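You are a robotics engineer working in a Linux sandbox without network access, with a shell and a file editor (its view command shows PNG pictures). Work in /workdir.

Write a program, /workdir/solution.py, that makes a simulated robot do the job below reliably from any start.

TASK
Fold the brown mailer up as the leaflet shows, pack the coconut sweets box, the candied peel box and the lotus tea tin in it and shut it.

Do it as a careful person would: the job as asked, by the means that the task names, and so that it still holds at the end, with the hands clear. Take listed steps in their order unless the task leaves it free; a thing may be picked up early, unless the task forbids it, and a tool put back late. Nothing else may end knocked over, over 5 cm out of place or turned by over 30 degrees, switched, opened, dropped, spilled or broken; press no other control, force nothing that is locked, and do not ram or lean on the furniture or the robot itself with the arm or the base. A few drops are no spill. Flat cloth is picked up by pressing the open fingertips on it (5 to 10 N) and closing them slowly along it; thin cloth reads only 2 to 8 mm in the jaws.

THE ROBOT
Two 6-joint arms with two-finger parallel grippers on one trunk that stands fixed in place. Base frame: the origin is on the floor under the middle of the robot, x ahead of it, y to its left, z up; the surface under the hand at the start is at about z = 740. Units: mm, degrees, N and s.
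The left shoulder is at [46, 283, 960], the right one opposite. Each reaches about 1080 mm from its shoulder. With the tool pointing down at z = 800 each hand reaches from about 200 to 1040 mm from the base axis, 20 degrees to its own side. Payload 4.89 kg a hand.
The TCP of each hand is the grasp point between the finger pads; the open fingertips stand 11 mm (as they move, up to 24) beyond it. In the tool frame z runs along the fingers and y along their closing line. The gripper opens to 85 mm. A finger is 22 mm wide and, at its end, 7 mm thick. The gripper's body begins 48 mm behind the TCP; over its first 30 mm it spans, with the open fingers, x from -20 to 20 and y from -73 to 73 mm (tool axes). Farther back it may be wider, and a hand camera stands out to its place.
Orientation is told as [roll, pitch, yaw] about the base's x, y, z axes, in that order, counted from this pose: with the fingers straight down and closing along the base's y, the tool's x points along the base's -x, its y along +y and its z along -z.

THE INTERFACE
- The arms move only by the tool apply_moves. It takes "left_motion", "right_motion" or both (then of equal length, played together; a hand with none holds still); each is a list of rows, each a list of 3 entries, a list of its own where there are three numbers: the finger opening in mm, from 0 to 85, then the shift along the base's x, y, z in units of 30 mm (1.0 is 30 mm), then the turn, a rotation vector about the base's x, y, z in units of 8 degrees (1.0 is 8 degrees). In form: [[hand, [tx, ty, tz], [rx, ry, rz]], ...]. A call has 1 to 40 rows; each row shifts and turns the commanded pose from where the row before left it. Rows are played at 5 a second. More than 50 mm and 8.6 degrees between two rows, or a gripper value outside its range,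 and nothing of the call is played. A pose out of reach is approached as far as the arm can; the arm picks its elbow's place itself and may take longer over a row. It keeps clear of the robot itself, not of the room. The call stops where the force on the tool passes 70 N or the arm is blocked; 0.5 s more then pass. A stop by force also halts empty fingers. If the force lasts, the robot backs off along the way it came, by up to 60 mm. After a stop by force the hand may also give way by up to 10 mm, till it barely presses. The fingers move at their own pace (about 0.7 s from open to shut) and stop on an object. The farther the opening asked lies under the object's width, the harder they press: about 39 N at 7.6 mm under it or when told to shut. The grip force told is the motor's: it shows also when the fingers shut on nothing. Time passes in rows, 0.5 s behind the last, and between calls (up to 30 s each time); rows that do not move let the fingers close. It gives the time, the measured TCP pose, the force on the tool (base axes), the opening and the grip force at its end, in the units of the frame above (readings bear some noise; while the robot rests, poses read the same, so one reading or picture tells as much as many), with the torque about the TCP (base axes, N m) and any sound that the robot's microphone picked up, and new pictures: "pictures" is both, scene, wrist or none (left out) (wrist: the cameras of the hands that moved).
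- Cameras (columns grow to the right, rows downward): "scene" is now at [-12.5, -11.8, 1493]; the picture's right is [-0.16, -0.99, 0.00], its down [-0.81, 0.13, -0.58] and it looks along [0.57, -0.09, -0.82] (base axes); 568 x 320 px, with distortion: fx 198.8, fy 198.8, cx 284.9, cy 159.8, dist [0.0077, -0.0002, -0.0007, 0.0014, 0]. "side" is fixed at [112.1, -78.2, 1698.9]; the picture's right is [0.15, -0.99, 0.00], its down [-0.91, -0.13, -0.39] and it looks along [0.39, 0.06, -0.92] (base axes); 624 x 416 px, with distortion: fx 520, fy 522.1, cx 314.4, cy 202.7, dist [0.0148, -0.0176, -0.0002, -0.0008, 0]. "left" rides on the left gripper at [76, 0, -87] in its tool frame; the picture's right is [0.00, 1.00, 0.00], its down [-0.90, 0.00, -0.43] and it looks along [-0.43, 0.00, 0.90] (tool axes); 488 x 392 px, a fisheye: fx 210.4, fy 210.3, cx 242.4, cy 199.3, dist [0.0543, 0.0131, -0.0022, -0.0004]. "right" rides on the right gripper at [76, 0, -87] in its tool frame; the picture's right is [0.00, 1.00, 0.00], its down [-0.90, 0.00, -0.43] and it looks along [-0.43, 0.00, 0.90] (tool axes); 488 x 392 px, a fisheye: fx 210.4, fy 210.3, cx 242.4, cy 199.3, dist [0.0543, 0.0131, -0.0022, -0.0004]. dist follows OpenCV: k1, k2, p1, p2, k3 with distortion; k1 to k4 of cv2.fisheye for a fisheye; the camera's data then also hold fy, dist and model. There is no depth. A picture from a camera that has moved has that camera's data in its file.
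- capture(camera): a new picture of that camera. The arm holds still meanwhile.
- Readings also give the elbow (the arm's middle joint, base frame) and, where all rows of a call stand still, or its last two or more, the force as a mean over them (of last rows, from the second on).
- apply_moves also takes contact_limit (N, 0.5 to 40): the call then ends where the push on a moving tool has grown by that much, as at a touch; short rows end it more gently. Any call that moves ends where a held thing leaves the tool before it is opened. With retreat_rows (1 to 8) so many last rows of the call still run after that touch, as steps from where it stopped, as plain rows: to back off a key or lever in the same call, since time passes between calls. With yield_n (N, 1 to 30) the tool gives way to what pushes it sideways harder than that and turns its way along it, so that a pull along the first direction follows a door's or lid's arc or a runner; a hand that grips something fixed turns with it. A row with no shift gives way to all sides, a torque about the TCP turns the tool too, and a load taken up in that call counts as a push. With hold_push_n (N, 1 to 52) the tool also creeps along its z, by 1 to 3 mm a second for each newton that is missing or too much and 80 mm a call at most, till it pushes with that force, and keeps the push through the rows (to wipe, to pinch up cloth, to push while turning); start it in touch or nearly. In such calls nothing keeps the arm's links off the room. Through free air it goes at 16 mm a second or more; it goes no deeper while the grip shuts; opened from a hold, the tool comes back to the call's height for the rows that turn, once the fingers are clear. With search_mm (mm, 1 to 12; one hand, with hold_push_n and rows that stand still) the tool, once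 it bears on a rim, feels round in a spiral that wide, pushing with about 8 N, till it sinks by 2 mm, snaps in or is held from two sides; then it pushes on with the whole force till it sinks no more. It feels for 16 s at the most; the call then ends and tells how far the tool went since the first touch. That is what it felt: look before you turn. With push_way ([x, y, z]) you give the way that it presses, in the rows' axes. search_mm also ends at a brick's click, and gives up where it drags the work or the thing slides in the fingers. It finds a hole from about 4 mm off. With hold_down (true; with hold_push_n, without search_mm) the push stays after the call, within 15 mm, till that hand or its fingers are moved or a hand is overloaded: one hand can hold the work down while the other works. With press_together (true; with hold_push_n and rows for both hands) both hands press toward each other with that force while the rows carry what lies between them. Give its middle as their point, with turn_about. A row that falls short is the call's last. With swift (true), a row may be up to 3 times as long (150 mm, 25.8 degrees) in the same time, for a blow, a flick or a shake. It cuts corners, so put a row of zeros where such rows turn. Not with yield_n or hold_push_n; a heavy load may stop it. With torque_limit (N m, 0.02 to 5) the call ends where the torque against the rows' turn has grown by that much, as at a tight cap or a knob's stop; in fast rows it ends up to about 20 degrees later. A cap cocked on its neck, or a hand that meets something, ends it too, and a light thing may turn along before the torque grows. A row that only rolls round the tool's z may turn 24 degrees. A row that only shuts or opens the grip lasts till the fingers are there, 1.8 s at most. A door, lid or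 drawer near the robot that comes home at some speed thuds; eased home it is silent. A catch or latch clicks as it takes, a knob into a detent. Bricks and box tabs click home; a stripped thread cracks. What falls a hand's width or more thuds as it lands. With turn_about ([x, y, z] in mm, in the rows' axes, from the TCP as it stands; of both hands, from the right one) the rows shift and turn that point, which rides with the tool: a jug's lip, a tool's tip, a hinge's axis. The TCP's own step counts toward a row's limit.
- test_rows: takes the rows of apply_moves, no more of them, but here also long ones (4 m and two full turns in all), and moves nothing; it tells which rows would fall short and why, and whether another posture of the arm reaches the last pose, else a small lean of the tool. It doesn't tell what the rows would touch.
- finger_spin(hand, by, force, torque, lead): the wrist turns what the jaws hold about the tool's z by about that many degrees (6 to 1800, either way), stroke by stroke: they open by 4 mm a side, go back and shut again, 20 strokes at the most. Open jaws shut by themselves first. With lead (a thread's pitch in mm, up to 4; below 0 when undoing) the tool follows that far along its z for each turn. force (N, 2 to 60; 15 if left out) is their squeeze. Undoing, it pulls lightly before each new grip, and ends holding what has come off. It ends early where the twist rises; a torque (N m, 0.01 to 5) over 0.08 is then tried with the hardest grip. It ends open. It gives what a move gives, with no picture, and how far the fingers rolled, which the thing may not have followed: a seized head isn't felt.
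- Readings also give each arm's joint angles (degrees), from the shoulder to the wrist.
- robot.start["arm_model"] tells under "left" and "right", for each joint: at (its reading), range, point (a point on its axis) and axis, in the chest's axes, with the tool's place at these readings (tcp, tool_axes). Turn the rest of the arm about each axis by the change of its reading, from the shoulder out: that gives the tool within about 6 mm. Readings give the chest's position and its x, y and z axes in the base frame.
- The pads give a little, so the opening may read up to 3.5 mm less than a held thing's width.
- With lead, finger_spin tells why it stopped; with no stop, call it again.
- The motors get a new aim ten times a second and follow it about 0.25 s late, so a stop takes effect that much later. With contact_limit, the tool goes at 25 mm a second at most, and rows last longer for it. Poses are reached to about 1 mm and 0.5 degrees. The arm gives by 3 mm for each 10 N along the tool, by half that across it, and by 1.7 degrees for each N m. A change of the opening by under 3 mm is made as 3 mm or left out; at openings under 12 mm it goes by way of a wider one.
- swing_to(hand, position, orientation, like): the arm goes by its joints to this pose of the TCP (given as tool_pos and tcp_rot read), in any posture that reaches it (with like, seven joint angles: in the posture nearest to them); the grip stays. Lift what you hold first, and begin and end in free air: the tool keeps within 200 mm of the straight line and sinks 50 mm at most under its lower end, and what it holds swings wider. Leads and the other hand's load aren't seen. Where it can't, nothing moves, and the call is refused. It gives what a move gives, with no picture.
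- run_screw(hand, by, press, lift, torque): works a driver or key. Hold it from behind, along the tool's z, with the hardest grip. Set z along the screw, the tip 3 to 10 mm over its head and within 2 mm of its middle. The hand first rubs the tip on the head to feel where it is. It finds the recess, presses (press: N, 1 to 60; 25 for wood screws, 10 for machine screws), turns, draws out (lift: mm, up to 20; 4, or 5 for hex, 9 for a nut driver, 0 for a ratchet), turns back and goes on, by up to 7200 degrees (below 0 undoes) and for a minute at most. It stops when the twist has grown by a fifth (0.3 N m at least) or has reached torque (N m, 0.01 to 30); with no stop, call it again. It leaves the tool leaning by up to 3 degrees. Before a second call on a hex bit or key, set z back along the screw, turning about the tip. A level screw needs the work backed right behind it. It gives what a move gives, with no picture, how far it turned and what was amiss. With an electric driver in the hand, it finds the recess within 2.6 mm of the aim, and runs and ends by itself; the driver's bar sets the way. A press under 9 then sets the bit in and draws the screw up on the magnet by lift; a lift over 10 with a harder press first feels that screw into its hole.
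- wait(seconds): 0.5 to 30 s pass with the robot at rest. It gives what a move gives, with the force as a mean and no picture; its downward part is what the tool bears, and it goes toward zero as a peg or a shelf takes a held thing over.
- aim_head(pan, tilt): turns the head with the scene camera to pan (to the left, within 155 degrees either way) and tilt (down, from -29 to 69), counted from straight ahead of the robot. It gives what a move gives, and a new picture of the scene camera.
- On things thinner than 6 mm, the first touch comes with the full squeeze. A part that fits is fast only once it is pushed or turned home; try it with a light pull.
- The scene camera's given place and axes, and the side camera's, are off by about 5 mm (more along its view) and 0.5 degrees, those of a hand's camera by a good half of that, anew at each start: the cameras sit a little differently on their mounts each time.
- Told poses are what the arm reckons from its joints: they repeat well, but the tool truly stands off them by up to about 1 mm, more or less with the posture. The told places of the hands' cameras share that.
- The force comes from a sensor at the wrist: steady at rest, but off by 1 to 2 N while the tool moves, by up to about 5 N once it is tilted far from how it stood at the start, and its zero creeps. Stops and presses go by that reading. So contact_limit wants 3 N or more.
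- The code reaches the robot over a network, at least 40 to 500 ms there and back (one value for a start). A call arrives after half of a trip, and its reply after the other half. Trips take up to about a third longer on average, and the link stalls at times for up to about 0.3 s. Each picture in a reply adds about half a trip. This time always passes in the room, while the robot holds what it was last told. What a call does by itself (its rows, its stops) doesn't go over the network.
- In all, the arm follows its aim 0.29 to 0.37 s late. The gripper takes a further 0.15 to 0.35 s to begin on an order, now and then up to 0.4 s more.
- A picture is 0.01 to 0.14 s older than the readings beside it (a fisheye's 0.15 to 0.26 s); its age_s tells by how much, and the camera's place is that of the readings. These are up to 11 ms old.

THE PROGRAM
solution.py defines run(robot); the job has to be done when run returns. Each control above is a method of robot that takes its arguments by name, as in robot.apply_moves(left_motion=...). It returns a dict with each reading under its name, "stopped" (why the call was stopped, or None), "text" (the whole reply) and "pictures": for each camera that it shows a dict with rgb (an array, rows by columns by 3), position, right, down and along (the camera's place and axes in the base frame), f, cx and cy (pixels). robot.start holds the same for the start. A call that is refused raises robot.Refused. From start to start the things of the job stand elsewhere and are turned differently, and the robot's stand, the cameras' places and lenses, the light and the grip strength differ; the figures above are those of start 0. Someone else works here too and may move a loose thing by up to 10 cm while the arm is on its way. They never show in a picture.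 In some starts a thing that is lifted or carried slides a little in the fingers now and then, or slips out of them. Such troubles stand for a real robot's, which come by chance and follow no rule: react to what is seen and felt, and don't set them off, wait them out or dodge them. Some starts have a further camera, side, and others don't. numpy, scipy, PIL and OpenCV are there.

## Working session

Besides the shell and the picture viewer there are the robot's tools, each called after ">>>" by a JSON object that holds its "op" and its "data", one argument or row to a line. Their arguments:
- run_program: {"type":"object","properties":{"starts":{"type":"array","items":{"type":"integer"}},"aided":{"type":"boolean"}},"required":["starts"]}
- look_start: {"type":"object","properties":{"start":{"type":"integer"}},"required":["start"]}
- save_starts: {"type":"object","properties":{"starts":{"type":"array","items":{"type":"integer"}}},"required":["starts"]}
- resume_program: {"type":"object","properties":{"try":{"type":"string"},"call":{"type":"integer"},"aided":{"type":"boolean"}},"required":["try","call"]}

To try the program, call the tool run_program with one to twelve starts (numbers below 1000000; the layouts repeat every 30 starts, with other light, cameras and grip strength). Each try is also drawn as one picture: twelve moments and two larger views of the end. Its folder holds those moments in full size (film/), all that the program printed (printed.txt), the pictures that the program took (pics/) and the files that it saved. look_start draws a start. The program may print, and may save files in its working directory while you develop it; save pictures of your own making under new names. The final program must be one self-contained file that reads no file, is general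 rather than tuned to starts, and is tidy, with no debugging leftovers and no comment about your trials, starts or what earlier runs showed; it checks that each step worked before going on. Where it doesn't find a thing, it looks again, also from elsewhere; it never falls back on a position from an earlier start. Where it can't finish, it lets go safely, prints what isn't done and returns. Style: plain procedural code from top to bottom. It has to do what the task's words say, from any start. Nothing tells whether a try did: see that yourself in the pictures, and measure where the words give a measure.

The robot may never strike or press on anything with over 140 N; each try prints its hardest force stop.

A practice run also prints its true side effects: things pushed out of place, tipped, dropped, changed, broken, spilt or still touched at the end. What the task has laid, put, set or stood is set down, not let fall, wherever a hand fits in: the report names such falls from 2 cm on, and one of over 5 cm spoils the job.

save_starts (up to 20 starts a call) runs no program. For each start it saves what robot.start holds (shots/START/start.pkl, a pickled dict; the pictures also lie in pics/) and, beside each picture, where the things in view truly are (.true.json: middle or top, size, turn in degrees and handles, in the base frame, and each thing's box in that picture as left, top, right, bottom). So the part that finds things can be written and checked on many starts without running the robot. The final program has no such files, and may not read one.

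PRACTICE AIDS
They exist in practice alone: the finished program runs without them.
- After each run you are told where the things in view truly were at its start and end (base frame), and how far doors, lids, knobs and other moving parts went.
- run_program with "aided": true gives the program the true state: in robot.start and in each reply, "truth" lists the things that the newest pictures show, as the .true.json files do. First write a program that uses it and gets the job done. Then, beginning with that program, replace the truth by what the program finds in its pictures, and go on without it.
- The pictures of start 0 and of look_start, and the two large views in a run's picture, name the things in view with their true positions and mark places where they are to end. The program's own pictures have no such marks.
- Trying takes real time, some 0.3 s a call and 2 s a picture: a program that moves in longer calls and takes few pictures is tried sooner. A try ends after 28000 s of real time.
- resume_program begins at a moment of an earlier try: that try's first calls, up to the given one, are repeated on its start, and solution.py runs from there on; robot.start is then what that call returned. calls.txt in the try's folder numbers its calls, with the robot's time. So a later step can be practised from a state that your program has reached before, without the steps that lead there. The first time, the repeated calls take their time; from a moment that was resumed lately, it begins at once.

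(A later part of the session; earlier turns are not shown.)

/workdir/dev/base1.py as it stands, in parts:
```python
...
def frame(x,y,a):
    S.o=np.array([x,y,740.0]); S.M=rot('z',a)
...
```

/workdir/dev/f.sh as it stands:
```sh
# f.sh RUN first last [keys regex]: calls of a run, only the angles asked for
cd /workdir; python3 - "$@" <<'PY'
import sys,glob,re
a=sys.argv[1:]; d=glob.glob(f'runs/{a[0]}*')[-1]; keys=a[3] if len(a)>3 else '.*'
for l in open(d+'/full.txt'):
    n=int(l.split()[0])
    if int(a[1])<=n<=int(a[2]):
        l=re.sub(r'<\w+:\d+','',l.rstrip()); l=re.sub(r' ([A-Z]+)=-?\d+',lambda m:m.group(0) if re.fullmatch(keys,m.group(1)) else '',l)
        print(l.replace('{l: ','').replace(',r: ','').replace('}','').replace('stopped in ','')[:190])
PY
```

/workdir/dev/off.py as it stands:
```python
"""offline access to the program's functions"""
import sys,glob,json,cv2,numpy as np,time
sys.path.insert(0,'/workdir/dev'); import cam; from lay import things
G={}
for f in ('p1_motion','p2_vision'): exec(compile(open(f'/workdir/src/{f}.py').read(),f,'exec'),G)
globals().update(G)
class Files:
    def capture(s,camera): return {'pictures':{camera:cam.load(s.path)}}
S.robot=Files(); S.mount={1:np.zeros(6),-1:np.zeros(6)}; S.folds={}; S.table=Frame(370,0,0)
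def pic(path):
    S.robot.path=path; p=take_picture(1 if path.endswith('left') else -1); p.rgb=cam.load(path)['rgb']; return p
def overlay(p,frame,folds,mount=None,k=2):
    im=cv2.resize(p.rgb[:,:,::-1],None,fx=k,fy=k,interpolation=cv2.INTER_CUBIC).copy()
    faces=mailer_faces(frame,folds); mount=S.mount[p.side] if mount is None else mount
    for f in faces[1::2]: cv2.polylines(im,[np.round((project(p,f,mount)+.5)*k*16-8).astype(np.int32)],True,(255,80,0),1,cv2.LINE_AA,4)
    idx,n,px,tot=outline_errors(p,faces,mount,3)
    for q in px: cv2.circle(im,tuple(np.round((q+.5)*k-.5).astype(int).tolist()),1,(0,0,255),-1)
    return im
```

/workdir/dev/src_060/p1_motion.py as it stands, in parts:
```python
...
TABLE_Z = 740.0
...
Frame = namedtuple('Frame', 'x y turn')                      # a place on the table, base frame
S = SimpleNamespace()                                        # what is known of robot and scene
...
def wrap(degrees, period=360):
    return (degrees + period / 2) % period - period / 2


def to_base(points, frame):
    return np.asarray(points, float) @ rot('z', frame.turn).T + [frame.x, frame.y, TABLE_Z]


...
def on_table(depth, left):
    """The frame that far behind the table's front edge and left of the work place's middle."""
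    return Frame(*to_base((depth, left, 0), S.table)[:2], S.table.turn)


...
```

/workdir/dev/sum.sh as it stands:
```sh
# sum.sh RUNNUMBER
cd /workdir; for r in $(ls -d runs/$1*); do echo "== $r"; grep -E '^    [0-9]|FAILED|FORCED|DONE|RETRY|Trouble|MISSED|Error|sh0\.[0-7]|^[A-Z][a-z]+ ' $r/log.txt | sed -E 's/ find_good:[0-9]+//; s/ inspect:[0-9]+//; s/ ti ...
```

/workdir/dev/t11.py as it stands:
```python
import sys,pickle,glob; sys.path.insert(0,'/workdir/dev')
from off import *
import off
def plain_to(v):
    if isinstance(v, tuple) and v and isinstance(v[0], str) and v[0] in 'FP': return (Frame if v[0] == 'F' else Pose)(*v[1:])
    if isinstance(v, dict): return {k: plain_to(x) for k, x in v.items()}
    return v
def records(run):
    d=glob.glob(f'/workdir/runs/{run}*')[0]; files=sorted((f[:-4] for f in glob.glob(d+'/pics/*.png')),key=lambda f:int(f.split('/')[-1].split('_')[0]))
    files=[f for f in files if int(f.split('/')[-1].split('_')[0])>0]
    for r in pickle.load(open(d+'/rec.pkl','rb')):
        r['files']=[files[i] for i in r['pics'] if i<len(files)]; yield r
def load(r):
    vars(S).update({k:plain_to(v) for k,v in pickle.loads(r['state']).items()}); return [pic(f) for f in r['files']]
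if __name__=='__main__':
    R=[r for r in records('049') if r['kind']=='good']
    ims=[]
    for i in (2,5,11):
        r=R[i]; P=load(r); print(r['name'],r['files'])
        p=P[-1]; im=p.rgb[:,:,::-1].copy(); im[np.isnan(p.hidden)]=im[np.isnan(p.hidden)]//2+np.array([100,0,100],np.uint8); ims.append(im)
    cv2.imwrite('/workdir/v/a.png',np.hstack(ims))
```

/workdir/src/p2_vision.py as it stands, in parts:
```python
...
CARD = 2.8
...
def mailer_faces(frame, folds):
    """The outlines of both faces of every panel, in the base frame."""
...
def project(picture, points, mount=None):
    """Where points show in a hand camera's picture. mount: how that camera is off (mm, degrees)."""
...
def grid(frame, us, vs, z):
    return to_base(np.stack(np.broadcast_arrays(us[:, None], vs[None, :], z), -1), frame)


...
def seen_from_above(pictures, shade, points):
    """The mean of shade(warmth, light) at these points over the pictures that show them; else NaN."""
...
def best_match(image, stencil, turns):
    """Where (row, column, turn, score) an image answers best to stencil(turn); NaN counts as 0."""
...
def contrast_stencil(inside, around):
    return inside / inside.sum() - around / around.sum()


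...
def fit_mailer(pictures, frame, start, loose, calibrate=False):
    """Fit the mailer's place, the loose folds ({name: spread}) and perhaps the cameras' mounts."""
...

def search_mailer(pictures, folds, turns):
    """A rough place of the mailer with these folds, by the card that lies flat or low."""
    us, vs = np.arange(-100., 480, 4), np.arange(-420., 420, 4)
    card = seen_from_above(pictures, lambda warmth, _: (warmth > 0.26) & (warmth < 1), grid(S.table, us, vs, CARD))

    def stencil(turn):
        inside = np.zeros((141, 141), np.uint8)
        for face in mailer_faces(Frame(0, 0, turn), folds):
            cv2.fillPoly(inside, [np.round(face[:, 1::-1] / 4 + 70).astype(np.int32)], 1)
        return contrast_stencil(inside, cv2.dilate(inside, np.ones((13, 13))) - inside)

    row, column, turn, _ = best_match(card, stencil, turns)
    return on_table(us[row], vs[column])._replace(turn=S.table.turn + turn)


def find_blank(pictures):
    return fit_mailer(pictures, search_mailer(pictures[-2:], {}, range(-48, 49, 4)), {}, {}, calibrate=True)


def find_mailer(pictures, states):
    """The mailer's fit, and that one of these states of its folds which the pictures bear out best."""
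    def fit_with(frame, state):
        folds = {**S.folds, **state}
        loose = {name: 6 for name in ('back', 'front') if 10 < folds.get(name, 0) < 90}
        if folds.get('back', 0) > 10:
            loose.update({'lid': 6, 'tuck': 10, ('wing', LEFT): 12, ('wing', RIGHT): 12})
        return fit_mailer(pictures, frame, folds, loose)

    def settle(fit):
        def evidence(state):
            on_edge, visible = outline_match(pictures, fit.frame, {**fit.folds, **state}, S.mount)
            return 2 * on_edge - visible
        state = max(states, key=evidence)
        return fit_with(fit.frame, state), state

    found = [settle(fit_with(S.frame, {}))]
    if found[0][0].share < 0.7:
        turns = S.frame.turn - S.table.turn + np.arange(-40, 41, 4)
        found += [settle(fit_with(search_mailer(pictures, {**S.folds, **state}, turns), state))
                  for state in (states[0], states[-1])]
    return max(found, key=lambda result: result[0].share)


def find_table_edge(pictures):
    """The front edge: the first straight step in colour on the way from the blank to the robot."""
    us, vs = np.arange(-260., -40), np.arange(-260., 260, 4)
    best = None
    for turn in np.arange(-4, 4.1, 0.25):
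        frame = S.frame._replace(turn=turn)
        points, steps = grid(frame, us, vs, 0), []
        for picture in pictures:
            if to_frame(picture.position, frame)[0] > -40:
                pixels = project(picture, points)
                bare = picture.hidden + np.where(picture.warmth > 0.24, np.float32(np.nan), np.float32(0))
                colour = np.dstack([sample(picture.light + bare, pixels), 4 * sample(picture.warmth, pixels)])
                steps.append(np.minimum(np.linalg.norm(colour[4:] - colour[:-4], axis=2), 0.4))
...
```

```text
truly, parts that move: brown mailer right front ear turns from 90 (shut) to 0 (open) degrees: -0 at the start, -12.8 to 145.4 on the way, 89.4 at the end; brown mailer right inner wall turns from 90 (shut) to 0 (open) degrees: 0 at the start, 0 to 109.5 on the way, 89.1 at the end; brown mailer left lid wing turns from 90 (shut) to 0 (open) degrees: 0 at the start, -1 to 160.8 on the way, 94.1 at the end; brown mailer right wall top turns from 90 (shut) to 0 (open) degrees: -0 at the start, -0 to 98.8 on the way, 90.2 at the end; brown mailer left back ear turns from 90 (shut) to 0 (open) degrees: 0 at the start, -23.8 to 139.8 on the way, 89.4 at the end; brown mailer right outer wall turns from 90 (shut) to 0 (open) degrees: -0 at the start, -0.8 to 90.2 on the way, 89.5 at the end; brown mailer right back ear turns from 90 (shut) to 0 (open) degrees: 0 at the start, -23.8 to 142.7 on the way, 89.4 at the end; brown mailer right lid wing turns from 90 (shut) to 0 (open) degrees: 0 at the start, 0 to 159.5 on the way, 94 at the end

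start 73: the program ran to its end; ended at 695 s after 384 calls; force stops 0; side effects: none; picture: runs/063_start73/film.png
truly, at the start (base frame, mm): brown mailer middle [472.0, 56.0, 741.0], turned -103.0 degrees; coconut sweets box middle [534.0, 338.0, 751.0], turned -61.0 degrees; brown mailer inside top [476.0, 56.0, 743.0], turned -103.0 degrees; candied peel box middle [511.0, -228.0, 750.0], turned 156.0 degrees; lotus tea tin middle [606.0, -173.0, 752.0], turned 42.0 degrees; filter housing middle [546.0, -328.0, 807.0], turned -90.0 degrees; filter housing middle [441.0, -328.0, 807.0], turned -90.0 degrees; bamboo tray middle [613.0, 516.0, 750.0], turned -90.0 degrees; filter housing middle [651.0, -328.0, 807.0], turned -90.0 degrees; brown mailer right inner wall middle [433.0, -118.0, 741.0], turned to 0.0 degrees (shut 90.0, open 0.0); brown mailer right back ear middle [520.0, -68.0, 741.0], turned to 0.0 degrees (shut 90.0, open 0.0); brown mailer right lid wing middle [596.0, -75.0, 741.0], turned to 0.0 degrees (shut 90.0, open 0.0); brown mailer right wall top middle [439.0, -90.0, 741.0], turned to -0.0 degrees (shut 90.0, open 0.0); leaflet middle [847.0, 621.0, 873.0], turned -90.0 degrees; brown mailer right outer wall middle [446.0, -61.0, 741.0], turned to -0.0 degrees (shut 90.0, open 0.0); brown mailer left inner wall middle [511.0, 231.0, 741.0], turned to -0.0 degrees (shut 90.0, open 0.0)
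truly, at the end (base frame, mm): brown mailer middle [514.0, 60.0, 741.0], turned -86.0 degrees; coconut sweets box middle [515.0, 113.0, 754.0], turned 0.0 degrees; brown mailer inside top [518.0, 60.0, 743.0], turned -86.0 degrees; candied peel box middle [518.0, 55.0, 753.0], turned -177.0 degrees; lotus tea tin middle [537.0, 6.0, 755.0], turned 49.0 degrees; brown mailer left wall top middle [508.0, 150.0, 794.0], turned to 92.1 degrees (shut 90.0, open 0.0); brown mailer right wall top middle [520.0, -30.0, 794.0], turned to 91.7 degrees (shut 90.0, open 0.0); brown mailer left lid wing middle [509.0, 140.0, 773.0], turned to 94.6 degrees (shut 90.0, open 0.0); brown mailer left outer wall middle [507.0, 153.0, 768.0], turned to 89.5 degrees (shut 90.0, open 0.0); brown mailer right lid wing middle [520.0, -21.0, 773.0], turned to 93.6 degrees (shut 90.0, open 0.0); brown mailer left inner wall middle [508.0, 146.0, 769.0], turned to 87.1 degrees (shut 90.0, open 0.0); brown mailer right outer wall middle [520.0, -34.0, 768.0], turned to 89.5 degrees (shut 90.0, open 0.0); brown mailer right inner wall middle [520.0, -27.0, 769.0], turned to 87.5 degrees (shut 90.0, open 0.0); brown mailer left back ear middle [535.0, 151.0, 766.0], turned to 89.4 degrees (shut 90.0, open 0.0); brown mailer left front ear middle [479.0, 148.0, 767.0], turned to 89.4 degrees (shut 90.0, open 0.0); brown mailer right back ear middle [547.0, -28.0, 766.0], turned to 89.4 degrees (shut 90.0, open 0.0)
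truly, parts that move: brown mailer right inner wall turns from 90 (shut) to 0 (open) degrees: 0 at the start, 0 to 109.3 on the way, 87.5 at the end; brown mailer right back ear turns from 90 (shut) to 0 (open) degrees: 0 at the start, -23.9 to 139.6 on the way, 89.4 at the end; brown mailer right lid wing turns from 90 (shut) to 0 (open) degrees: 0 at the start, 0 to 159 on the way, 93.6 at the end; brown mailer right wall top turns from 90 (shut) to 0 (open) degrees: -0 at the start, -0 to 98.9 on the way, 91.7 at the end; brown mailer right outer wall turns from 90 (shut) to 0 (open) degrees: -0 at the start, -2.6 to 90.4 on the way, 89.5 at the end; brown mailer left inner wall turns from 90 (shut) to 0 (open) degrees: -0 at the start, -0 to 101.5 on the way, 87.1 at the end; brown mailer left lid wing turns from 90 (shut) to 0 (open) degrees: 0 at the start, 0 to 160.6 on the way, 94.6 at the end; brown mailer left back ear turns from 90 (shut) to 0 (open) degrees: 0 at the start, -23.9 to 144 on the way, 89.4 at the end

start 74: the program ran to its end; ended at 856 s after 452 calls; force stops 0; side effects: none; picture: runs/063_start74/film.png
truly, at the start (base frame, mm): brown mailer middle [385.0, -138.0, 741.0], turned -86.0 degrees; coconut sweets box middle [622.0, 51.0, 751.0], turned 67.0 degrees; brown mailer inside top [389.0, -138.0, 743.0], turned -86.0 degrees; candied peel box middle [618.0, -266.0, 750.0], turned 59.0 degrees; lotus tea tin middle [667.0, -345.0, 752.0], turned -10.0 degrees; filter housing middle [601.0, -478.0, 807.0], turned -90.0 degrees; filter housing middle [496.0, -478.0, 807.0], turned -90.0 degrees; filter housing middle [391.0, -478.0, 807.0], turned -90.0 degrees; brown mailer left lid wing middle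 [528.0, -27.0, 741.0], turned to 0.0 degrees (shut 90.0, open 0.0); brown mailer left back ear middle [451.0, -22.0, 741.0], turned to 0.0 degrees (shut 90.0, open 0.0); leaflet middle [788.0, -88.0, 873.0], turned -93.0 degrees; yellow end piece middle [571.0, -558.0, 747.0], turned -90.0 degrees; brown mailer tuck flap middle [604.0, -124.0, 741.0], turned to -0.0 degrees (shut 90.0, open 0.0); yellow end piece middle [481.0, -558.0, 747.0], turned -90.0 degrees; brown mailer lid middle [534.0, -128.0, 741.0], turned to -0.0 degrees (shut 90.0, open 0.0); brown mailer left wall top middle [375.0, 12.0, 741.0], turned to -0.0 degrees (shut 90.0, open 0.0)
truly, at the end (base frame, mm): brown mailer middle [508.0, -93.0, 741.0], turned -86.0 degrees; coconut sweets box middle [508.0, -41.0, 754.0], turned -3.0 degrees; brown mailer inside top [512.0, -92.0, 743.0], turned -86.0 degrees; candied peel box middle [512.0, -98.0, 753.0], turned 3.0 degrees; lotus tea tin middle [530.0, -145.0, 755.0], turned -23.0 degrees; brown mailer left wall top middle [503.0, -3.0, 795.0], turned to 89.9 degrees (shut 90.0, open 0.0); brown mailer right wall top middle [514.0, -183.0, 794.0], turned to 93.1 degrees (shut 90.0, open 0.0); brown mailer left lid wing middle [504.0, -12.0, 773.0], turned to 93.2 degrees (shut 90.0, open 0.0); brown mailer left outer wall middle [503.0, 1.0, 768.0], turned to 89.5 degrees (shut 90.0, open 0.0); brown mailer right lid wing middle [514.0, -173.0, 773.0], turned to 94.3 degrees (shut 90.0, open 0.0); brown mailer right outer wall middle [514.0, -186.0, 768.0], turned to 89.5 degrees (shut 90.0, open 0.0); brown mailer left inner wall middle [503.0, -6.0, 769.0], turned to 89.3 degrees (shut 90.0, open 0.0); brown mailer right inner wall middle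 [514.0, -179.0, 768.0], turned to 86.1 degrees (shut 90.0, open 0.0); brown mailer left back ear middle [530.0, -1.0, 766.0], turned to 89.4 degrees (shut 90.0, open 0.0); brown mailer left front ear middle [475.0, -5.0, 767.0], turned to 89.4 degrees (shut 90.0, open 0.0); brown mailer right back ear middle [541.0, -181.0, 766.0], turned to 89.4 degrees (shut 90.0, open 0.0)
truly, parts that move: brown mailer left lid wing turns from 90 (shut) to 0 (open) degrees: 0 at the start, -0.2 to 158.1 on the way, 93.2 at the end; brown mailer left back ear turns from 90 (shut) to 0 (open) degrees: 0 at the start, -27.6 to 138.7 on the way, 89.4 at the end; brown mailer tuck flap turns from 90 (shut) to 0 (open) degrees: -0 at the start, -0 to 115.8 on the way, 88.1 at the end; brown mailer lid turns from 90 (shut) to 0 (open) degrees: -0 at the start, -16.7 to 91.4 on the way, 91.4 at the end; brown mailer left wall top turns from 90 (shut) to 0 (open) degrees: -0 at the start, -0.5 to 92.6 on the way, 89.9 at the end; brown mailer right lid wing turns from 90 (shut) to 0 (open) degrees: 0 at the start, 0 to 159.8 on the way, 94.3 at the end; brown mailer back wall turns from 90 (shut) to 0 (open) degrees: -0 at the start, -0 to 147.8 on the way, 91.4 at the end; brown mailer right back ear turns from 90 (shut) to 0 (open) degrees: 0 at the start, -27.6 to 141.8 on the way, 89.4 at the end

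start 75: the program ran to its end; ended at 747 s after 387 calls; force stops 0; side effects: none; picture: runs/063_start75/film.png
truly, at the start (base frame, mm): brown mailer middle [419.0, 3.0, 741.0], turned -67.0 degrees; coconut sweets box middle [457.0, 258.0, 751.0], turned -75.0 degrees; brown mailer inside top [423.0, 5.0, 743.0], turned -67.0 degrees; candied peel box middle [618.0, -170.0, 750.0], turned -152.0 degrees; lotus tea tin middle [481.0, -275.0, 752.0], turned 102.0 degrees; filter housing middle [601.0, -378.0, 807.0], turned -90.0 degrees; brown mailer tuck flap middle [622.0, 88.0, 741.0], turned to -0.0 degrees (shut 90.0, open 0.0); brown mailer left lid wing middle [518.0, 154.0, 741.0], turned to 0.0 degrees (shut 90.0, open 0.0); brown mailer lid middle [557.0, 61.0, 741.0], turned to -0.0 degrees (shut 90.0, open 0.0); brown mailer left back ear middle [445.0, 134.0, 741.0], turned to 0.0 degrees (shut 90.0, open 0.0); brown mailer back wall middle [489.0, 32.0, 741.0], turned to -0.0 degrees (shut 90.0, open 0.0); filter housing middle [496.0, -378.0, 807.0], turned -90.0 degrees; leaflet middle [797.0, 6.0, 873.0], turned -89.0 degrees; brown mailer right lid wing middle [596.0, -32.0, 741.0], turned to 0.0 degrees (shut 90.0, open 0.0); yellow end piece middle [571.0, -458.0, 747.0], turned -90.0 degrees; brown mailer left outer wall middle [373.0, 114.0, 741.0], turned to -0.0 degrees (shut 90.0, open 0.0)
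truly, at the end (base frame, mm): brown mailer middle [512.0, 6.0, 741.0], turned -87.0 degrees; coconut sweets box middle [514.0, 58.0, 754.0], turned -1.0 degrees; brown mailer inside top [516.0, 6.0, 743.0], turned -87.0 degrees; candied peel box middle [516.0, 1.0, 753.0], turned -178.0 degrees; lotus tea tin middle [531.0, -47.0, 755.0], turned 149.0 degrees; brown mailer left wall top middle [508.0, 96.0, 794.0], turned to 90.8 degrees (shut 90.0, open 0.0); brown mailer right wall top middle [516.0, -84.0, 795.0], turned to 88.8 degrees (shut 90.0, open 0.0); brown mailer left lid wing middle [509.0, 87.0, 773.0], turned to 93.6 degrees (shut 90.0, open 0.0); brown mailer left outer wall middle [508.0, 100.0, 768.0], turned to 89.5 degrees (shut 90.0, open 0.0); brown mailer left inner wall middle [508.0, 93.0, 769.0], turned to 88.5 degrees (shut 90.0, open 0.0); brown mailer right lid wing middle [517.0, -74.0, 773.0], turned to 93.5 degrees (shut 90.0, open 0.0); brown mailer right outer wall middle [517.0, -87.0, 768.0], turned to 89.5 degrees (shut 90.0, open 0.0); brown mailer left back ear middle [535.0, 98.0, 766.0], turned to 89.4 degrees (shut 90.0, open 0.0); brown mailer right inner wall middle [516.0, -80.0, 769.0], turned to 90.4 degrees (shut 90.0, open 0.0); brown mailer left front ear middle [480.0, 95.0, 767.0], turned to 89.4 degrees (shut 90.0, open 0.0); brown mailer right back ear middle [544.0, -82.0, 766.0], turned to 89.4 degrees (shut 90.0, open 0.0)
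truly, parts that move: brown mailer tuck flap turns from 90 (shut) to 0 (open) degrees: -0 at the start, -0 to 119.1 on the way, 88.1 at the end; brown mailer left lid wing turns from 90 (shut) to 0 (open) degrees: 0 at the start, -0.4 to 158.8 on the way, 93.6 at the end; brown mailer lid turns from 90 (shut) to 0 (open) degrees: -0 at the start, -17.9 to 91.4 on the way, 91.4 at the end; brown mailer left back ear turns from 90 (shut) to 0 (open) degrees: 0 at the start, -22.2 to 143.3 on the way, 89.4 at the end; brown mailer back wall turns from 90 (shut) to 0 (open) degrees: -0 at the start, -0 to 145.9 on the way, 91.4 at the end; brown mailer right lid wing turns from 90 (shut) to 0 (open) degrees: 0 at the start, 0 to 158.6 on the way, 93.5 at the end; brown mailer left outer wall turns from 90 (shut) to 0 (open) degrees: -0 at the start, -1.9 to 90.5 on the way, 89.5 at the end; brown mailer right back ear turns from 90 (shut) to 0 (open) degrees: 0 at the start, -22.2 to 140 on the way, 89.4 at the end

start 76: the program ran to its end; ended at 732 s after 349 calls; force stops 0; side effects: none; picture: runs/063_start76/film.png
truly, at the start (base frame, mm): brown mailer middle [525.0, -67.0, 741.0], turned -109.0 degrees; coconut sweets box middle [701.0, 120.0, 751.0], turned 37.0 degrees; brown mailer inside top [529.0, -69.0, 743.0], turned -109.0 degrees; candied peel box middle [513.0, -394.0, 750.0], turned 54.0 degrees; lotus tea tin middle [724.0, -374.0, 752.0], turned 103.0 degrees; filter housing middle [491.0, -478.0, 807.0], turned -90.0 degrees; filter housing middle [596.0, -478.0, 807.0], turned -90.0 degrees; brown mailer right inner wall middle [468.0, -237.0, 741.0], turned to 0.0 degrees (shut 90.0, open 0.0); filter housing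 middle [701.0, -478.0, 807.0], turned -90.0 degrees; yellow end piece middle [491.0, -558.0, 747.0], turned -90.0 degrees; brown mailer right wall top middle [477.0, -209.0, 741.0], turned to -0.0 degrees (shut 90.0, open 0.0); yellow end piece middle [581.0, -558.0, 747.0], turned -90.0 degrees; brown mailer right outer wall middle [487.0, -181.0, 741.0], turned to -0.0 degrees (shut 90.0, open 0.0); brown mailer left inner wall middle [583.0, 102.0, 741.0], turned to -0.0 degrees (shut 90.0, open 0.0); brown mailer left wall top middle [574.0, 74.0, 741.0], turned to -0.0 degrees (shut 90.0, open 0.0); brown mailer right back ear middle [560.0, -196.0, 741.0], turned to 0.0 degrees (shut 90.0, open 0.0)
truly, at the end (base frame, mm): brown mailer middle [526.0, -92.0, 741.0], turned -86.0 degrees; coconut sweets box middle [526.0, -39.0, 754.0], turned 1.0 degrees; brown mailer inside top [530.0, -92.0, 743.0], turned -86.0 degrees; candied peel box middle [530.0, -95.0, 753.0], turned -177.0 degrees; lotus tea tin middle [548.0, -143.0, 755.0], turned 155.0 degrees; brown mailer left wall top middle [520.0, -2.0, 795.0], turned to 87.2 degrees (shut 90.0, open 0.0); brown mailer right wall top middle [532.0, -182.0, 794.0], turned to 92.1 degrees (shut 90.0, open 0.0); brown mailer left lid wing middle [522.0, -12.0, 773.0], turned to 95.0 degrees (shut 90.0, open 0.0); brown mailer left outer wall middle [520.0, 2.0, 768.0], turned to 89.5 degrees (shut 90.0, open 0.0); brown mailer left inner wall middle [521.0, -6.0, 769.0], turned to 92.0 degrees (shut 90.0, open 0.0); brown mailer right lid wing middle [532.0, -172.0, 773.0], turned to 93.7 degrees (shut 90.0, open 0.0); brown mailer right outer wall middle [532.0, -185.0, 768.0], turned to 89.5 degrees (shut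 90.0, open 0.0); brown mailer left back ear middle [547.0, 0.0, 766.0], turned to 89.4 degrees (shut 90.0, open 0.0); brown mailer right inner wall middle [531.0, -178.0, 769.0], turned to 87.2 degrees (shut 90.0, open 0.0); brown mailer left front ear middle [492.0, -4.0, 767.0], turned to 89.4 degrees (shut 90.0, open 0.0); brown mailer right back ear middle [559.0, -180.0, 766.0], turned to 89.4 degrees (shut 90.0, open 0.0)
truly, parts that move: brown mailer right inner wall turns from 90 (shut) to 0 (open) degrees: 0 at the start, 0 to 99.5 on the way, 87.2 at the end; brown mailer right wall top turns from 90 (shut) to 0 (open) degrees: -0 at the start, -0 to 98.7 on the way, 92.1 at the end; brown mailer right outer wall turns from 90 (shut) to 0 (open) degrees: -0 at the start, -1.6 to 90.5 on the way, 89.5 at the end; brown mailer left inner wall turns from 90 (shut) to 0 (open) degrees: -0 at the start, -0 to 103.7 on the way, 92 at the end; brown mailer left wall top turns from 90 (shut) to 0 (open) degrees: -0 at the start, -0.5 to 87.9 on the way, 87.2 at the end; brown mailer right back ear turns from 90 (shut) to 0 (open) degrees: 0 at the start, -19.4 to 141.2 on the way, 89.4 at the end; brown mailer lid turns from 90 (shut) to 0 (open) degrees: -0 at the start, -17.8 to 91.5 on the way, 91.4 at the end; brown mailer right lid wing turns from 90 (shut) to 0 (open) degrees: 0 at the start, 0 to 158.7 on the way, 93.7 at the end
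```

```bash
cd /workdir && H=16 sh dev/sum.sh 063; grep -h "lid_is_shut" runs/063*/log.txt | cut -c1-110
```

```text
== runs/063_start67
DONE LLW=93 RLW=94 box[0,1],-0 LID (91.4, 88.1) t 716.4
== runs/063_start68
    0 MOVED 279 pack:1195 brown m [6.0, -84.0, 0.0] tilt 0
    0 MOVED 279 pack:1195 lotus t [3.0, -81.0, 0.0] tilt 0
While trying to pack the coconut sweets box: its place in the mailer is not free.
    285 t508 let_go:183 [0,0,0][1,-1,-1]} g35.8,60.2 LLW=-3 box[6,-85],-1 STOP row 6 (left hand): the force on the tool changed by as much as w
  look 292 is_packed sh0.21 moved(7.6,-19.5,-2.9) err(1.8,65.1,-1.7) 
  look 296 is_packed sh0.24 moved(7.3,-4.3,-1.2) err(1.4,80.3,-0.1) 
  look 300 is_packed sh0.20 moved(7.3,-32.0,-0.7) err(1.5,52.6,0.4) 
  look 304 is_packed sh0.21 moved(7.3,-19.6,-3.2) err(1.4,65.0,-2.0) 
FAILED BW=90 FW=90 LLW=-3 box[6,-85],-1
    raise Trouble(what)
<run_path>.Trouble: the mailer was not recognised
== runs/063_start69
    0 MOVED 20 pick_up:1076<move_aside:1137 lotus t [59.0, -23.0, 0.0] tilt 0
While trying to clear the work place: the lotus tea tin does not sit right in the jaws.
RETRY work_place_is_clear () 34  box[-1,0],0
DONE LLW=93 RLW=94 box[-1,0],0 LID (91.4, 88.1) t 739.6
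== runs/063_start70
    0 MOVED 20 pick_up:1076<move_aside:1137 lotus t [42.0, -26.0, 0.0] tilt 0
While trying to clear the work place: the lotus tea tin does not sit right in the jaws.
RETRY work_place_is_clear () 34  box[0,0],1
  look 123 hold_at sh0.79 moved(0.2,-0.3,-0.3) err(-0.9,-0.3,-0.6) 
  look 220 side_wall_is_raised sh0.79 moved(0.8,0.2,-0.1) err(0.0,0.3,-0.8) ROW=50 RWT=30 RIW=8
DONE LLW=94 RLW=94 box[2,0],0 LID (91.4, 88.1) t 803.9
== runs/063_start71
DONE LLW=94 RLW=95 box[0,0],0 LID (91.5, 88.0) t 796.6
== runs/063_start72
    261 t459 pick_up:1083<pack:1184 [0,-1,-1][0,1,1]} g24.8,60.8 box[0,0],0 STOP row 3 (left hand): the held thing left the tool; the commanded p
While trying to pack the coconut sweets box: it slipped out of the fingers.
  coco 271 is_packed sc0.45 at[21,-52],-28 err(-125.1,-293.0,-2) z11 MISSED
  coco 275 is_packed sc0.46 at[20,-49],28 err(-125.1,-290.0,54) z11 MISSED
RETRY is_packed ('coconut sweets box',) 280 box[0,0],0
DONE LLW=94 RLW=94 box[0,0],0 LID (91.4, 88.1) t 700.7
== runs/063_start73
DONE LLW=95 RLW=94 box[1,0],-0 LID (91.5, 88.0) t 695.1
== runs/063_start74
    267 t523 pick_up:1083<pack:1184 [-1,0,0][0,0,-2]} g25.3,60.5 BW=89 RWT=95 box[0,0],1 STOP row 3 (left hand): the held thing left the tool; the commanded p
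While trying to pack the coconut sweets box: it slipped out of the fingers.
  coco 277 is_packed sc0.43 at[9,-43],-48 err(-106.3,-239.6,-47) z11 MISSED
  coco 281 is_packed sc0.46 at[21,-50],32 err(-94.3,-245.7,33) z11 MISSED
RETRY is_packed ('coconut sweets box',) 286 RWT=95 box[0,0],0
    0 MOVED 296 pack:1195 coconut [-88.0, 44.0, -33.0] tilt 0
    296 t560 pack:1195 [0,0,1][0,-1,-2]} g0.0,85.1 FW=90 box[0,0],0 STOP row 10 (left hand): the held thing left the tool; the commanded 
While trying to pack the coconut sweets box: it slipped out of the fingers.
  coco 306 is_packed sc0.40 at[6,-42],-48 err(-21.2,-282.1,-48) z11 MISSED
  coco 310 is_packed sc0.46 at[25,-59],-32 err(-1.8,-298.7,-32) z11 MISSED
RETRY is_packed ('coconut sweets box',) 315 RWT=95 box[0,0],0
    0 MOVED 319 pick_up:1076<pack:1184 coconut [48.0, 6.0, 0.0] tilt 0
    0 MOVED 320 pick_up:1077<pack:1184 coconut [45.0, 6.0, 0.0] tilt 0
While trying to pack the coconut sweets box: the coconut sweets box does not sit right in the jaws.
  coco 332 is_packed sc0.41 at[6,-42],-49 err(-114.2,-293.9,-49) z11 MISSED
  coco 336 is_packed sc0.49 at[19,-51],21 err(-100.8,-303.0,21) z11 MISSED
== runs/063_start75
  look 242 side_wall_is_locked sh0.79 moved(0.4,0.4,-0.2) err(1.3,-0.2,-0.1) FW=90/90 BW=90/89/89
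DONE LLW=94 RLW=94 box[-1,0],1 LID (91.4, 88.1) t 747.2
== runs/063_start76
  look 344 lid_is_shut sh0.77 moved(-0.6,-0.0,0.0) err(-0.5,0.2,-0.6) L=90 TF=90
DONE LLW=95 RLW=94 box[0,1],1 LID (91.4, None) t 731.7
18:45
  look 384 lid_is_shut sh0.98 moved(1.2,-0.4,4.3) err(0.7,-1.0,0.1) L=90 TF=85
  look 388 lid_is_shut sh0.89 moved(-0.8,-0.2,0.1) err(-0.0,-1.3,0.3) L=90 TF=90
  look 380 lid_is_shut sh0.99 moved(1.5,-0.3,5.1) err(1.0,-0.4,-0.3) L=86 TF=88
  look 384 lid_is_shut sh0.90 moved(-0.2,0.4,0.3) err(0.7,-0.1,-0.0) L=90 TF=90
  look 394 lid_is_shut sh0.99 moved(0.1,-0.3,4.9) err(-0.6,-0.8,-0.2) L=89 TF=90
  look 398 lid_is_shut sh0.81 moved(-1.3,0.5,0.1) err(-1.9,-0.4,-0.0) L=90 TF=90
  look 366 lid_is_shut sh1.00 moved(1.3,0.5,5.0) err(0.9,0.5,-0.3) L=89 TF=90
  look 370 lid_is_shut sh0.85 moved(-0.7,-0.2,0.1) err(0.1,0.3,-0.2) L=90 TF=90
  look 386 lid_is_shut sh1.00 moved(-0.0,0.7,4.8) err(0.4,0.5,-0.6) L=89 TF=90
  look 390 lid_is_shut sh0.84 moved(-0.3,-0.1,0.1) err(0.0,0.4,-0.5) L=90 TF=90
  look 379 lid_is_shut sh0.99 moved(0.8,-0.4,5.4) err(-0.4,-0.3,-0.2) L=90 TF=90
  look 383 lid_is_shut sh0.92 moved(-0.1,0.4,0.2) err(-0.6,0.1,0.0) L=90 TF=90
  look 447 lid_is_shut sh1.00 moved(-2.4,0.5,5.2) err(0.1,0.6,-0.5) L=89 TF=90
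  look 451 lid_is_shut sh0.82 moved(-1.1,-0.0,-0.1) err(-1.0,0.5,-0.6) L=90 TF=90
  look 382 lid_is_shut sh0.98 moved(1.1,-0.4,4.2) err(1.3,-0.1,-0.5) L=89 TF=90
  look 386 lid_is_shut sh0.84 moved(-0.6,0.4,-0.1) err(0.7,0.2,-0.6) L=90 TF=90
  look 340 lid_is_shut sh0.98 moved(-0.7,0.0,5.0) err(0.1,0.3,-0.6) L=90 TF=90
  look 344 lid_is_shut sh0.77 moved(-0.6,-0.0,0.0) err(-0.5,0.2,-0.6) L=90 TF=90
  look 348 lid_is_shut sh0.94 moved(-0.4,-1.0,-0.1) err(-0.3,-0.7,-0.6) L=90/91 TF=90
```

```bash
cd /workdir && sh dev/f.sh 063_start68 268 292 'L|LLW|RLW' | cut -c1-170; grep -n "STAGE 1[0-9]" runs/063_start68/log.txt; ls runs/063_start68/pics | sort -n | tail -12; python3 - <<'EOF'
import cv2,glob,numpy as np
fs=sorted(glob.glob('/workdir/runs/063_start68/pics/*.png'),key=lambda f:int(f.split('/')[-1].split('_')[0]))[-8:]
cv2.imwrite('/workdir/v/a.png',np.vstack([np.hstack([cv2.imread(f) for f in fs[k:4+k:1]][:2]) for k in (0,)]))
EOF
```

```text
269 t481 is_packed:1212 [0,0,0][0,-1,-1] g60.2,60.2 LLW=-3 box[0,-1],-0
270 t483 pick_up:1068 [0,0,1][1,0,0] g56.0,60.2 LLW=-3 box[0,-1],-0
271 t484 pick_up:1069 [0,0,1][1,-1,-1] g56.0,60.2 LLW=-3 box[0,-1],-0
273 t486 pick_up:1076 [-1,0,0][1,0,0] g56.0,60.2 LLW=-3 box[0,-1],-0
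274 t488 pick_up:1077 [0,0,0][1,0,0] g56.0,60.2 LLW=-3 box[0,-1],-0
275 t490 pick_up:1079 [0,1,3][1,0,0] g35.8,60.2 LLW=-3 box[0,-1],-0
276 t491 pick_up:1080 [0,0,3][1,0,0] g35.8,60.2 LLW=-3 box[0,-1],-0
278 t492 pick_up:1083 [-1,0,0][1,0,0] g35.8,60.2 LLW=-3 box[0,-1],-0
279 t496 pack:1195 [-1,1,0][1,0,0] g35.8,60.2 LLW=-3 box[6,-85],-1
280 t498 lower:1098 [0,0,1][1,0,0] g35.8,60.2 LLW=-3 box[6,-85],-1 STOP row 5 (left hand): the force on the tool changed by as much as w
281 t499 lower:1098 [0,1,2][1,0,0] g35.8,60.2 LLW=-3 box[6,-85],-1 STOP row 2 (left hand): the force on the tool changed by as much as w
282 t500 lower:1098 [-1,1,2][1,0,0] g35.8,60.2 LLW=-3 box[6,-85],-1 STOP row 3 (left hand): the force on the tool changed by as much as w
283 t504 pack:1197 [0,0,0][1,0,0] g35.8,60.2 LLW=-3 box[6,-85],-1
284 t506 let_go:177 [0,0,0][1,0,0] g35.8,60.2 LLW=-3 box[6,-85],-1
285 t508 let_go:183 [0,0,0][1,-1,-1] g35.8,60.2 LLW=-3 box[6,-85],-1 STOP row 6 (left hand): the force on the tool changed by as much as w
286 t509 let_go:185 [0,0,0][1,-1,0] g48.0,60.2 LLW=-3 box[6,-85],-1
287 t511 let_go:186 [-1,0,1][0,0,-1] g48.0,60.5 LLW=-3 box[6,-85],-1
288 t513 let_go:187 [-1,0,0][0,0,-1] g48.0,60.2 LLW=-3 box[6,-85],-1
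289 t515 inspect:532 [0,0,0][1,0,0] g60.2,60.2 LLW=-3 box[6,-85],-1
290 t516 inspect:533 [0,0,0][1,0,0] g60.2,60.2 LLW=-3 box[6,-85],-1
39:STAGE 10 place the mailer for packing call 235 t=426.7
42:STAGE 11 pack the lotus tea tin call 245 t=439.7
46:STAGE 12 pack the coconut sweets box call 269 t=480.7
338_left.json
338_left.png
339_right.json
339_right.png
342_left.json
342_left.png
343_right.json
343_right.png
346_left.json
346_left.png
347_right.json
347_right.png
```

View /workdir/v/a.png

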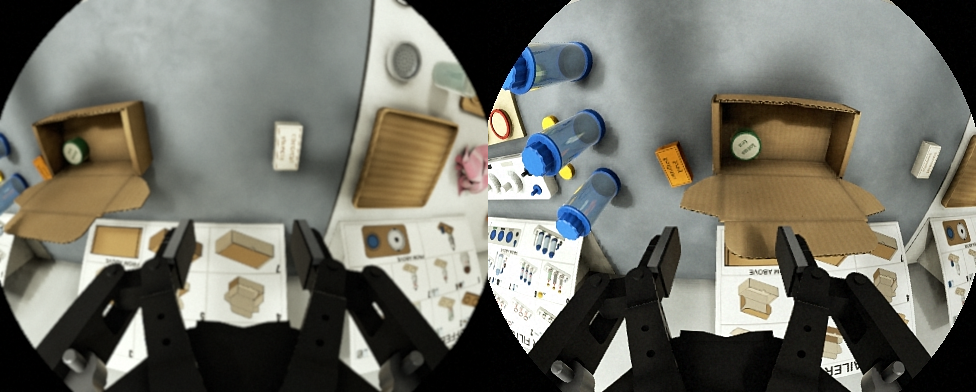

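```bash
cd /workdir && cat > dev/ed.py <<'EOF'
def edit(p, pairs):
    p='/workdir/src/'+p; s=open(p).read()
    for a,b in pairs:
        if isinstance(a,tuple): a=s[s.index(a[0]):s.index(a[1],s.index(a[0]))]
        assert s.count(a)==1,(p,a,s.count(a))
        s=s.replace(a,b)
    open(p,'w').write(s)
EOF
python3 - <<'EOF'
import sys; sys.path.insert(0,'/workdir/dev'); from ed import edit
edit('p2_vision.py',[
(("def search_mailer(pictures, folds, turns):","def find_mailer("),'''def find_blank(pictures):
    """The flat blank, anywhere on the table."""
    us, vs = np.arange(-100., 480, 4), np.arange(-420., 420, 4)
    card = seen_from_above(pictures[-2:], lambda warmth, _: (warmth > 0.26) & (warmth < 1),
                           grid(S.table, us, vs, CARD))

    def stencil(turn):
        inside = np.zeros((141, 141), np.uint8)
        for face in mailer_faces(Frame(0, 0, turn), {}):
            cv2.fillPoly(inside, [np.round(face[:, 1::-1] / 4 + 70).astype(np.int32)], 1)
        return contrast_stencil(inside, cv2.dilate(inside, np.ones((13, 13))) - inside)

    row, column, turn, _ = best_match(card, stencil, range(-48, 49, 4))
    rough = on_table(us[row], vs[column])._replace(turn=S.table.turn + turn)
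    return fit_mailer(pictures, rough, {}, {}, calibrate=True)


def search_around(pictures, folds):
    """The place, around the last known one, where the mailer's shape covers the most card."""
    cards = [np.nan_to_num(np.sign(p.brown) + p.hidden)[::3, ::3] for p in pictures]
    faces = [face[::2] for face in mailer_faces(Frame(0, 0, 0), folds)[1::2]]
    points, ends = np.vstack(faces) - [0, 0, TABLE_Z], np.cumsum([len(face) for face in faces[:-1]])

    def covered(frame):
        total = 0
        for picture, card in zip(pictures, cards):
            shape = np.zeros(card.shape, np.uint8)
            for face in np.split(np.round(project(picture, to_base(points, frame)) / 3).astype(np.int32), ends):
                cv2.fillPoly(shape, [face], 1)
            total += card[shape > 0].sum()
        return total

    best = S.frame
    for step, turn, count in ((25, 15, 6), (9, 5, 2), (3, 2, 2)):
        shifts, turns = step * np.arange(-count, count + 1), turn * np.arange(-2, 3)
        best = max((Frame(best.x + dx, best.y + dy, best.turn + dt) for dx in shifts for dy in shifts for dt in turns),
                   key=covered)
    return best


'''),
(("        turns = S.frame.turn - S.table.turn + np.arange(-40, 41, 4)","    return max(found, key=lambda result: result[0].share)"),
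'''        for state in states[::max(len(states) - 1, 1)]:      # the first and the last
            found.append(settle(fit_with(search_around(pictures, {**S.folds, **state}), state)))
'''),
])
EOF
cat > dev/t22.py <<'EOF'
import sys; sys.path.insert(0,'/workdir/dev')
from t11 import *
rng=np.random.default_rng(int(sys.argv[2]))
R=[r for r in records(sys.argv[1]) if r['kind']=='mailer']
out=[]
for r in (R[-4:] if 'start68' in sys.argv[1] else R):
    P=load(r); t=r['truth'].get('brown mailer')
    if not t: continue
    T=Frame(t['centre'][0],t['centre'][1],wrap(t['yaw']+90))
    if 'start68' not in sys.argv[1]:
        a=rng.uniform(0,6.28); d=rng.uniform(15,110); S.frame=Frame(T.x+d*np.cos(a),T.y+d*np.sin(a),T.turn+rng.uniform(-20,20))
    t0=time.time(); fit,state=find_mailer(P,r['states']); e=np.hypot(fit.frame.x-T.x,fit.frame.y-T.y)
    out.append((e,fit.share,time.time()-t0))
    if e>2.5 or fit.share<0.78: print(r['where'],len(P),'sh %.2f e %.1f dt %.1f'%(fit.share,e,fit.frame.turn-T.turn),state)
out=np.array(out); print(sys.argv[1],len(out),'max err',out[:,0].max().round(1),'min share',out[:,1].min().round(2),'time',out[:,2].mean().round(1),out[:,2].max().round(1))
EOF
python3 dev/t22.py 063_start68 0; (python3 dev/t22.py 063_start70 1 & python3 dev/t22.py 063_start76 2; wait)
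```

```text
063_start68 4 max err 0.5 min share 0.85 time 0.5 0.5
063_start70 27 max err 2.0 min share 0.8 time 0.6 1.7
find_mailer:1344<inspect:533 1 sh 0.80 e 2.6 dt -0.2 {('outer', -1): 50, ('top', -1): 40, ('inner', -1): 8}
find_mailer:1344<inspect:533 2 sh 0.78 e 0.6 dt -0.6 {'lid': 90, 'tuck': 90}
063_start76 27 max err 2.6 min share 0.78 time 0.7 1.6
```

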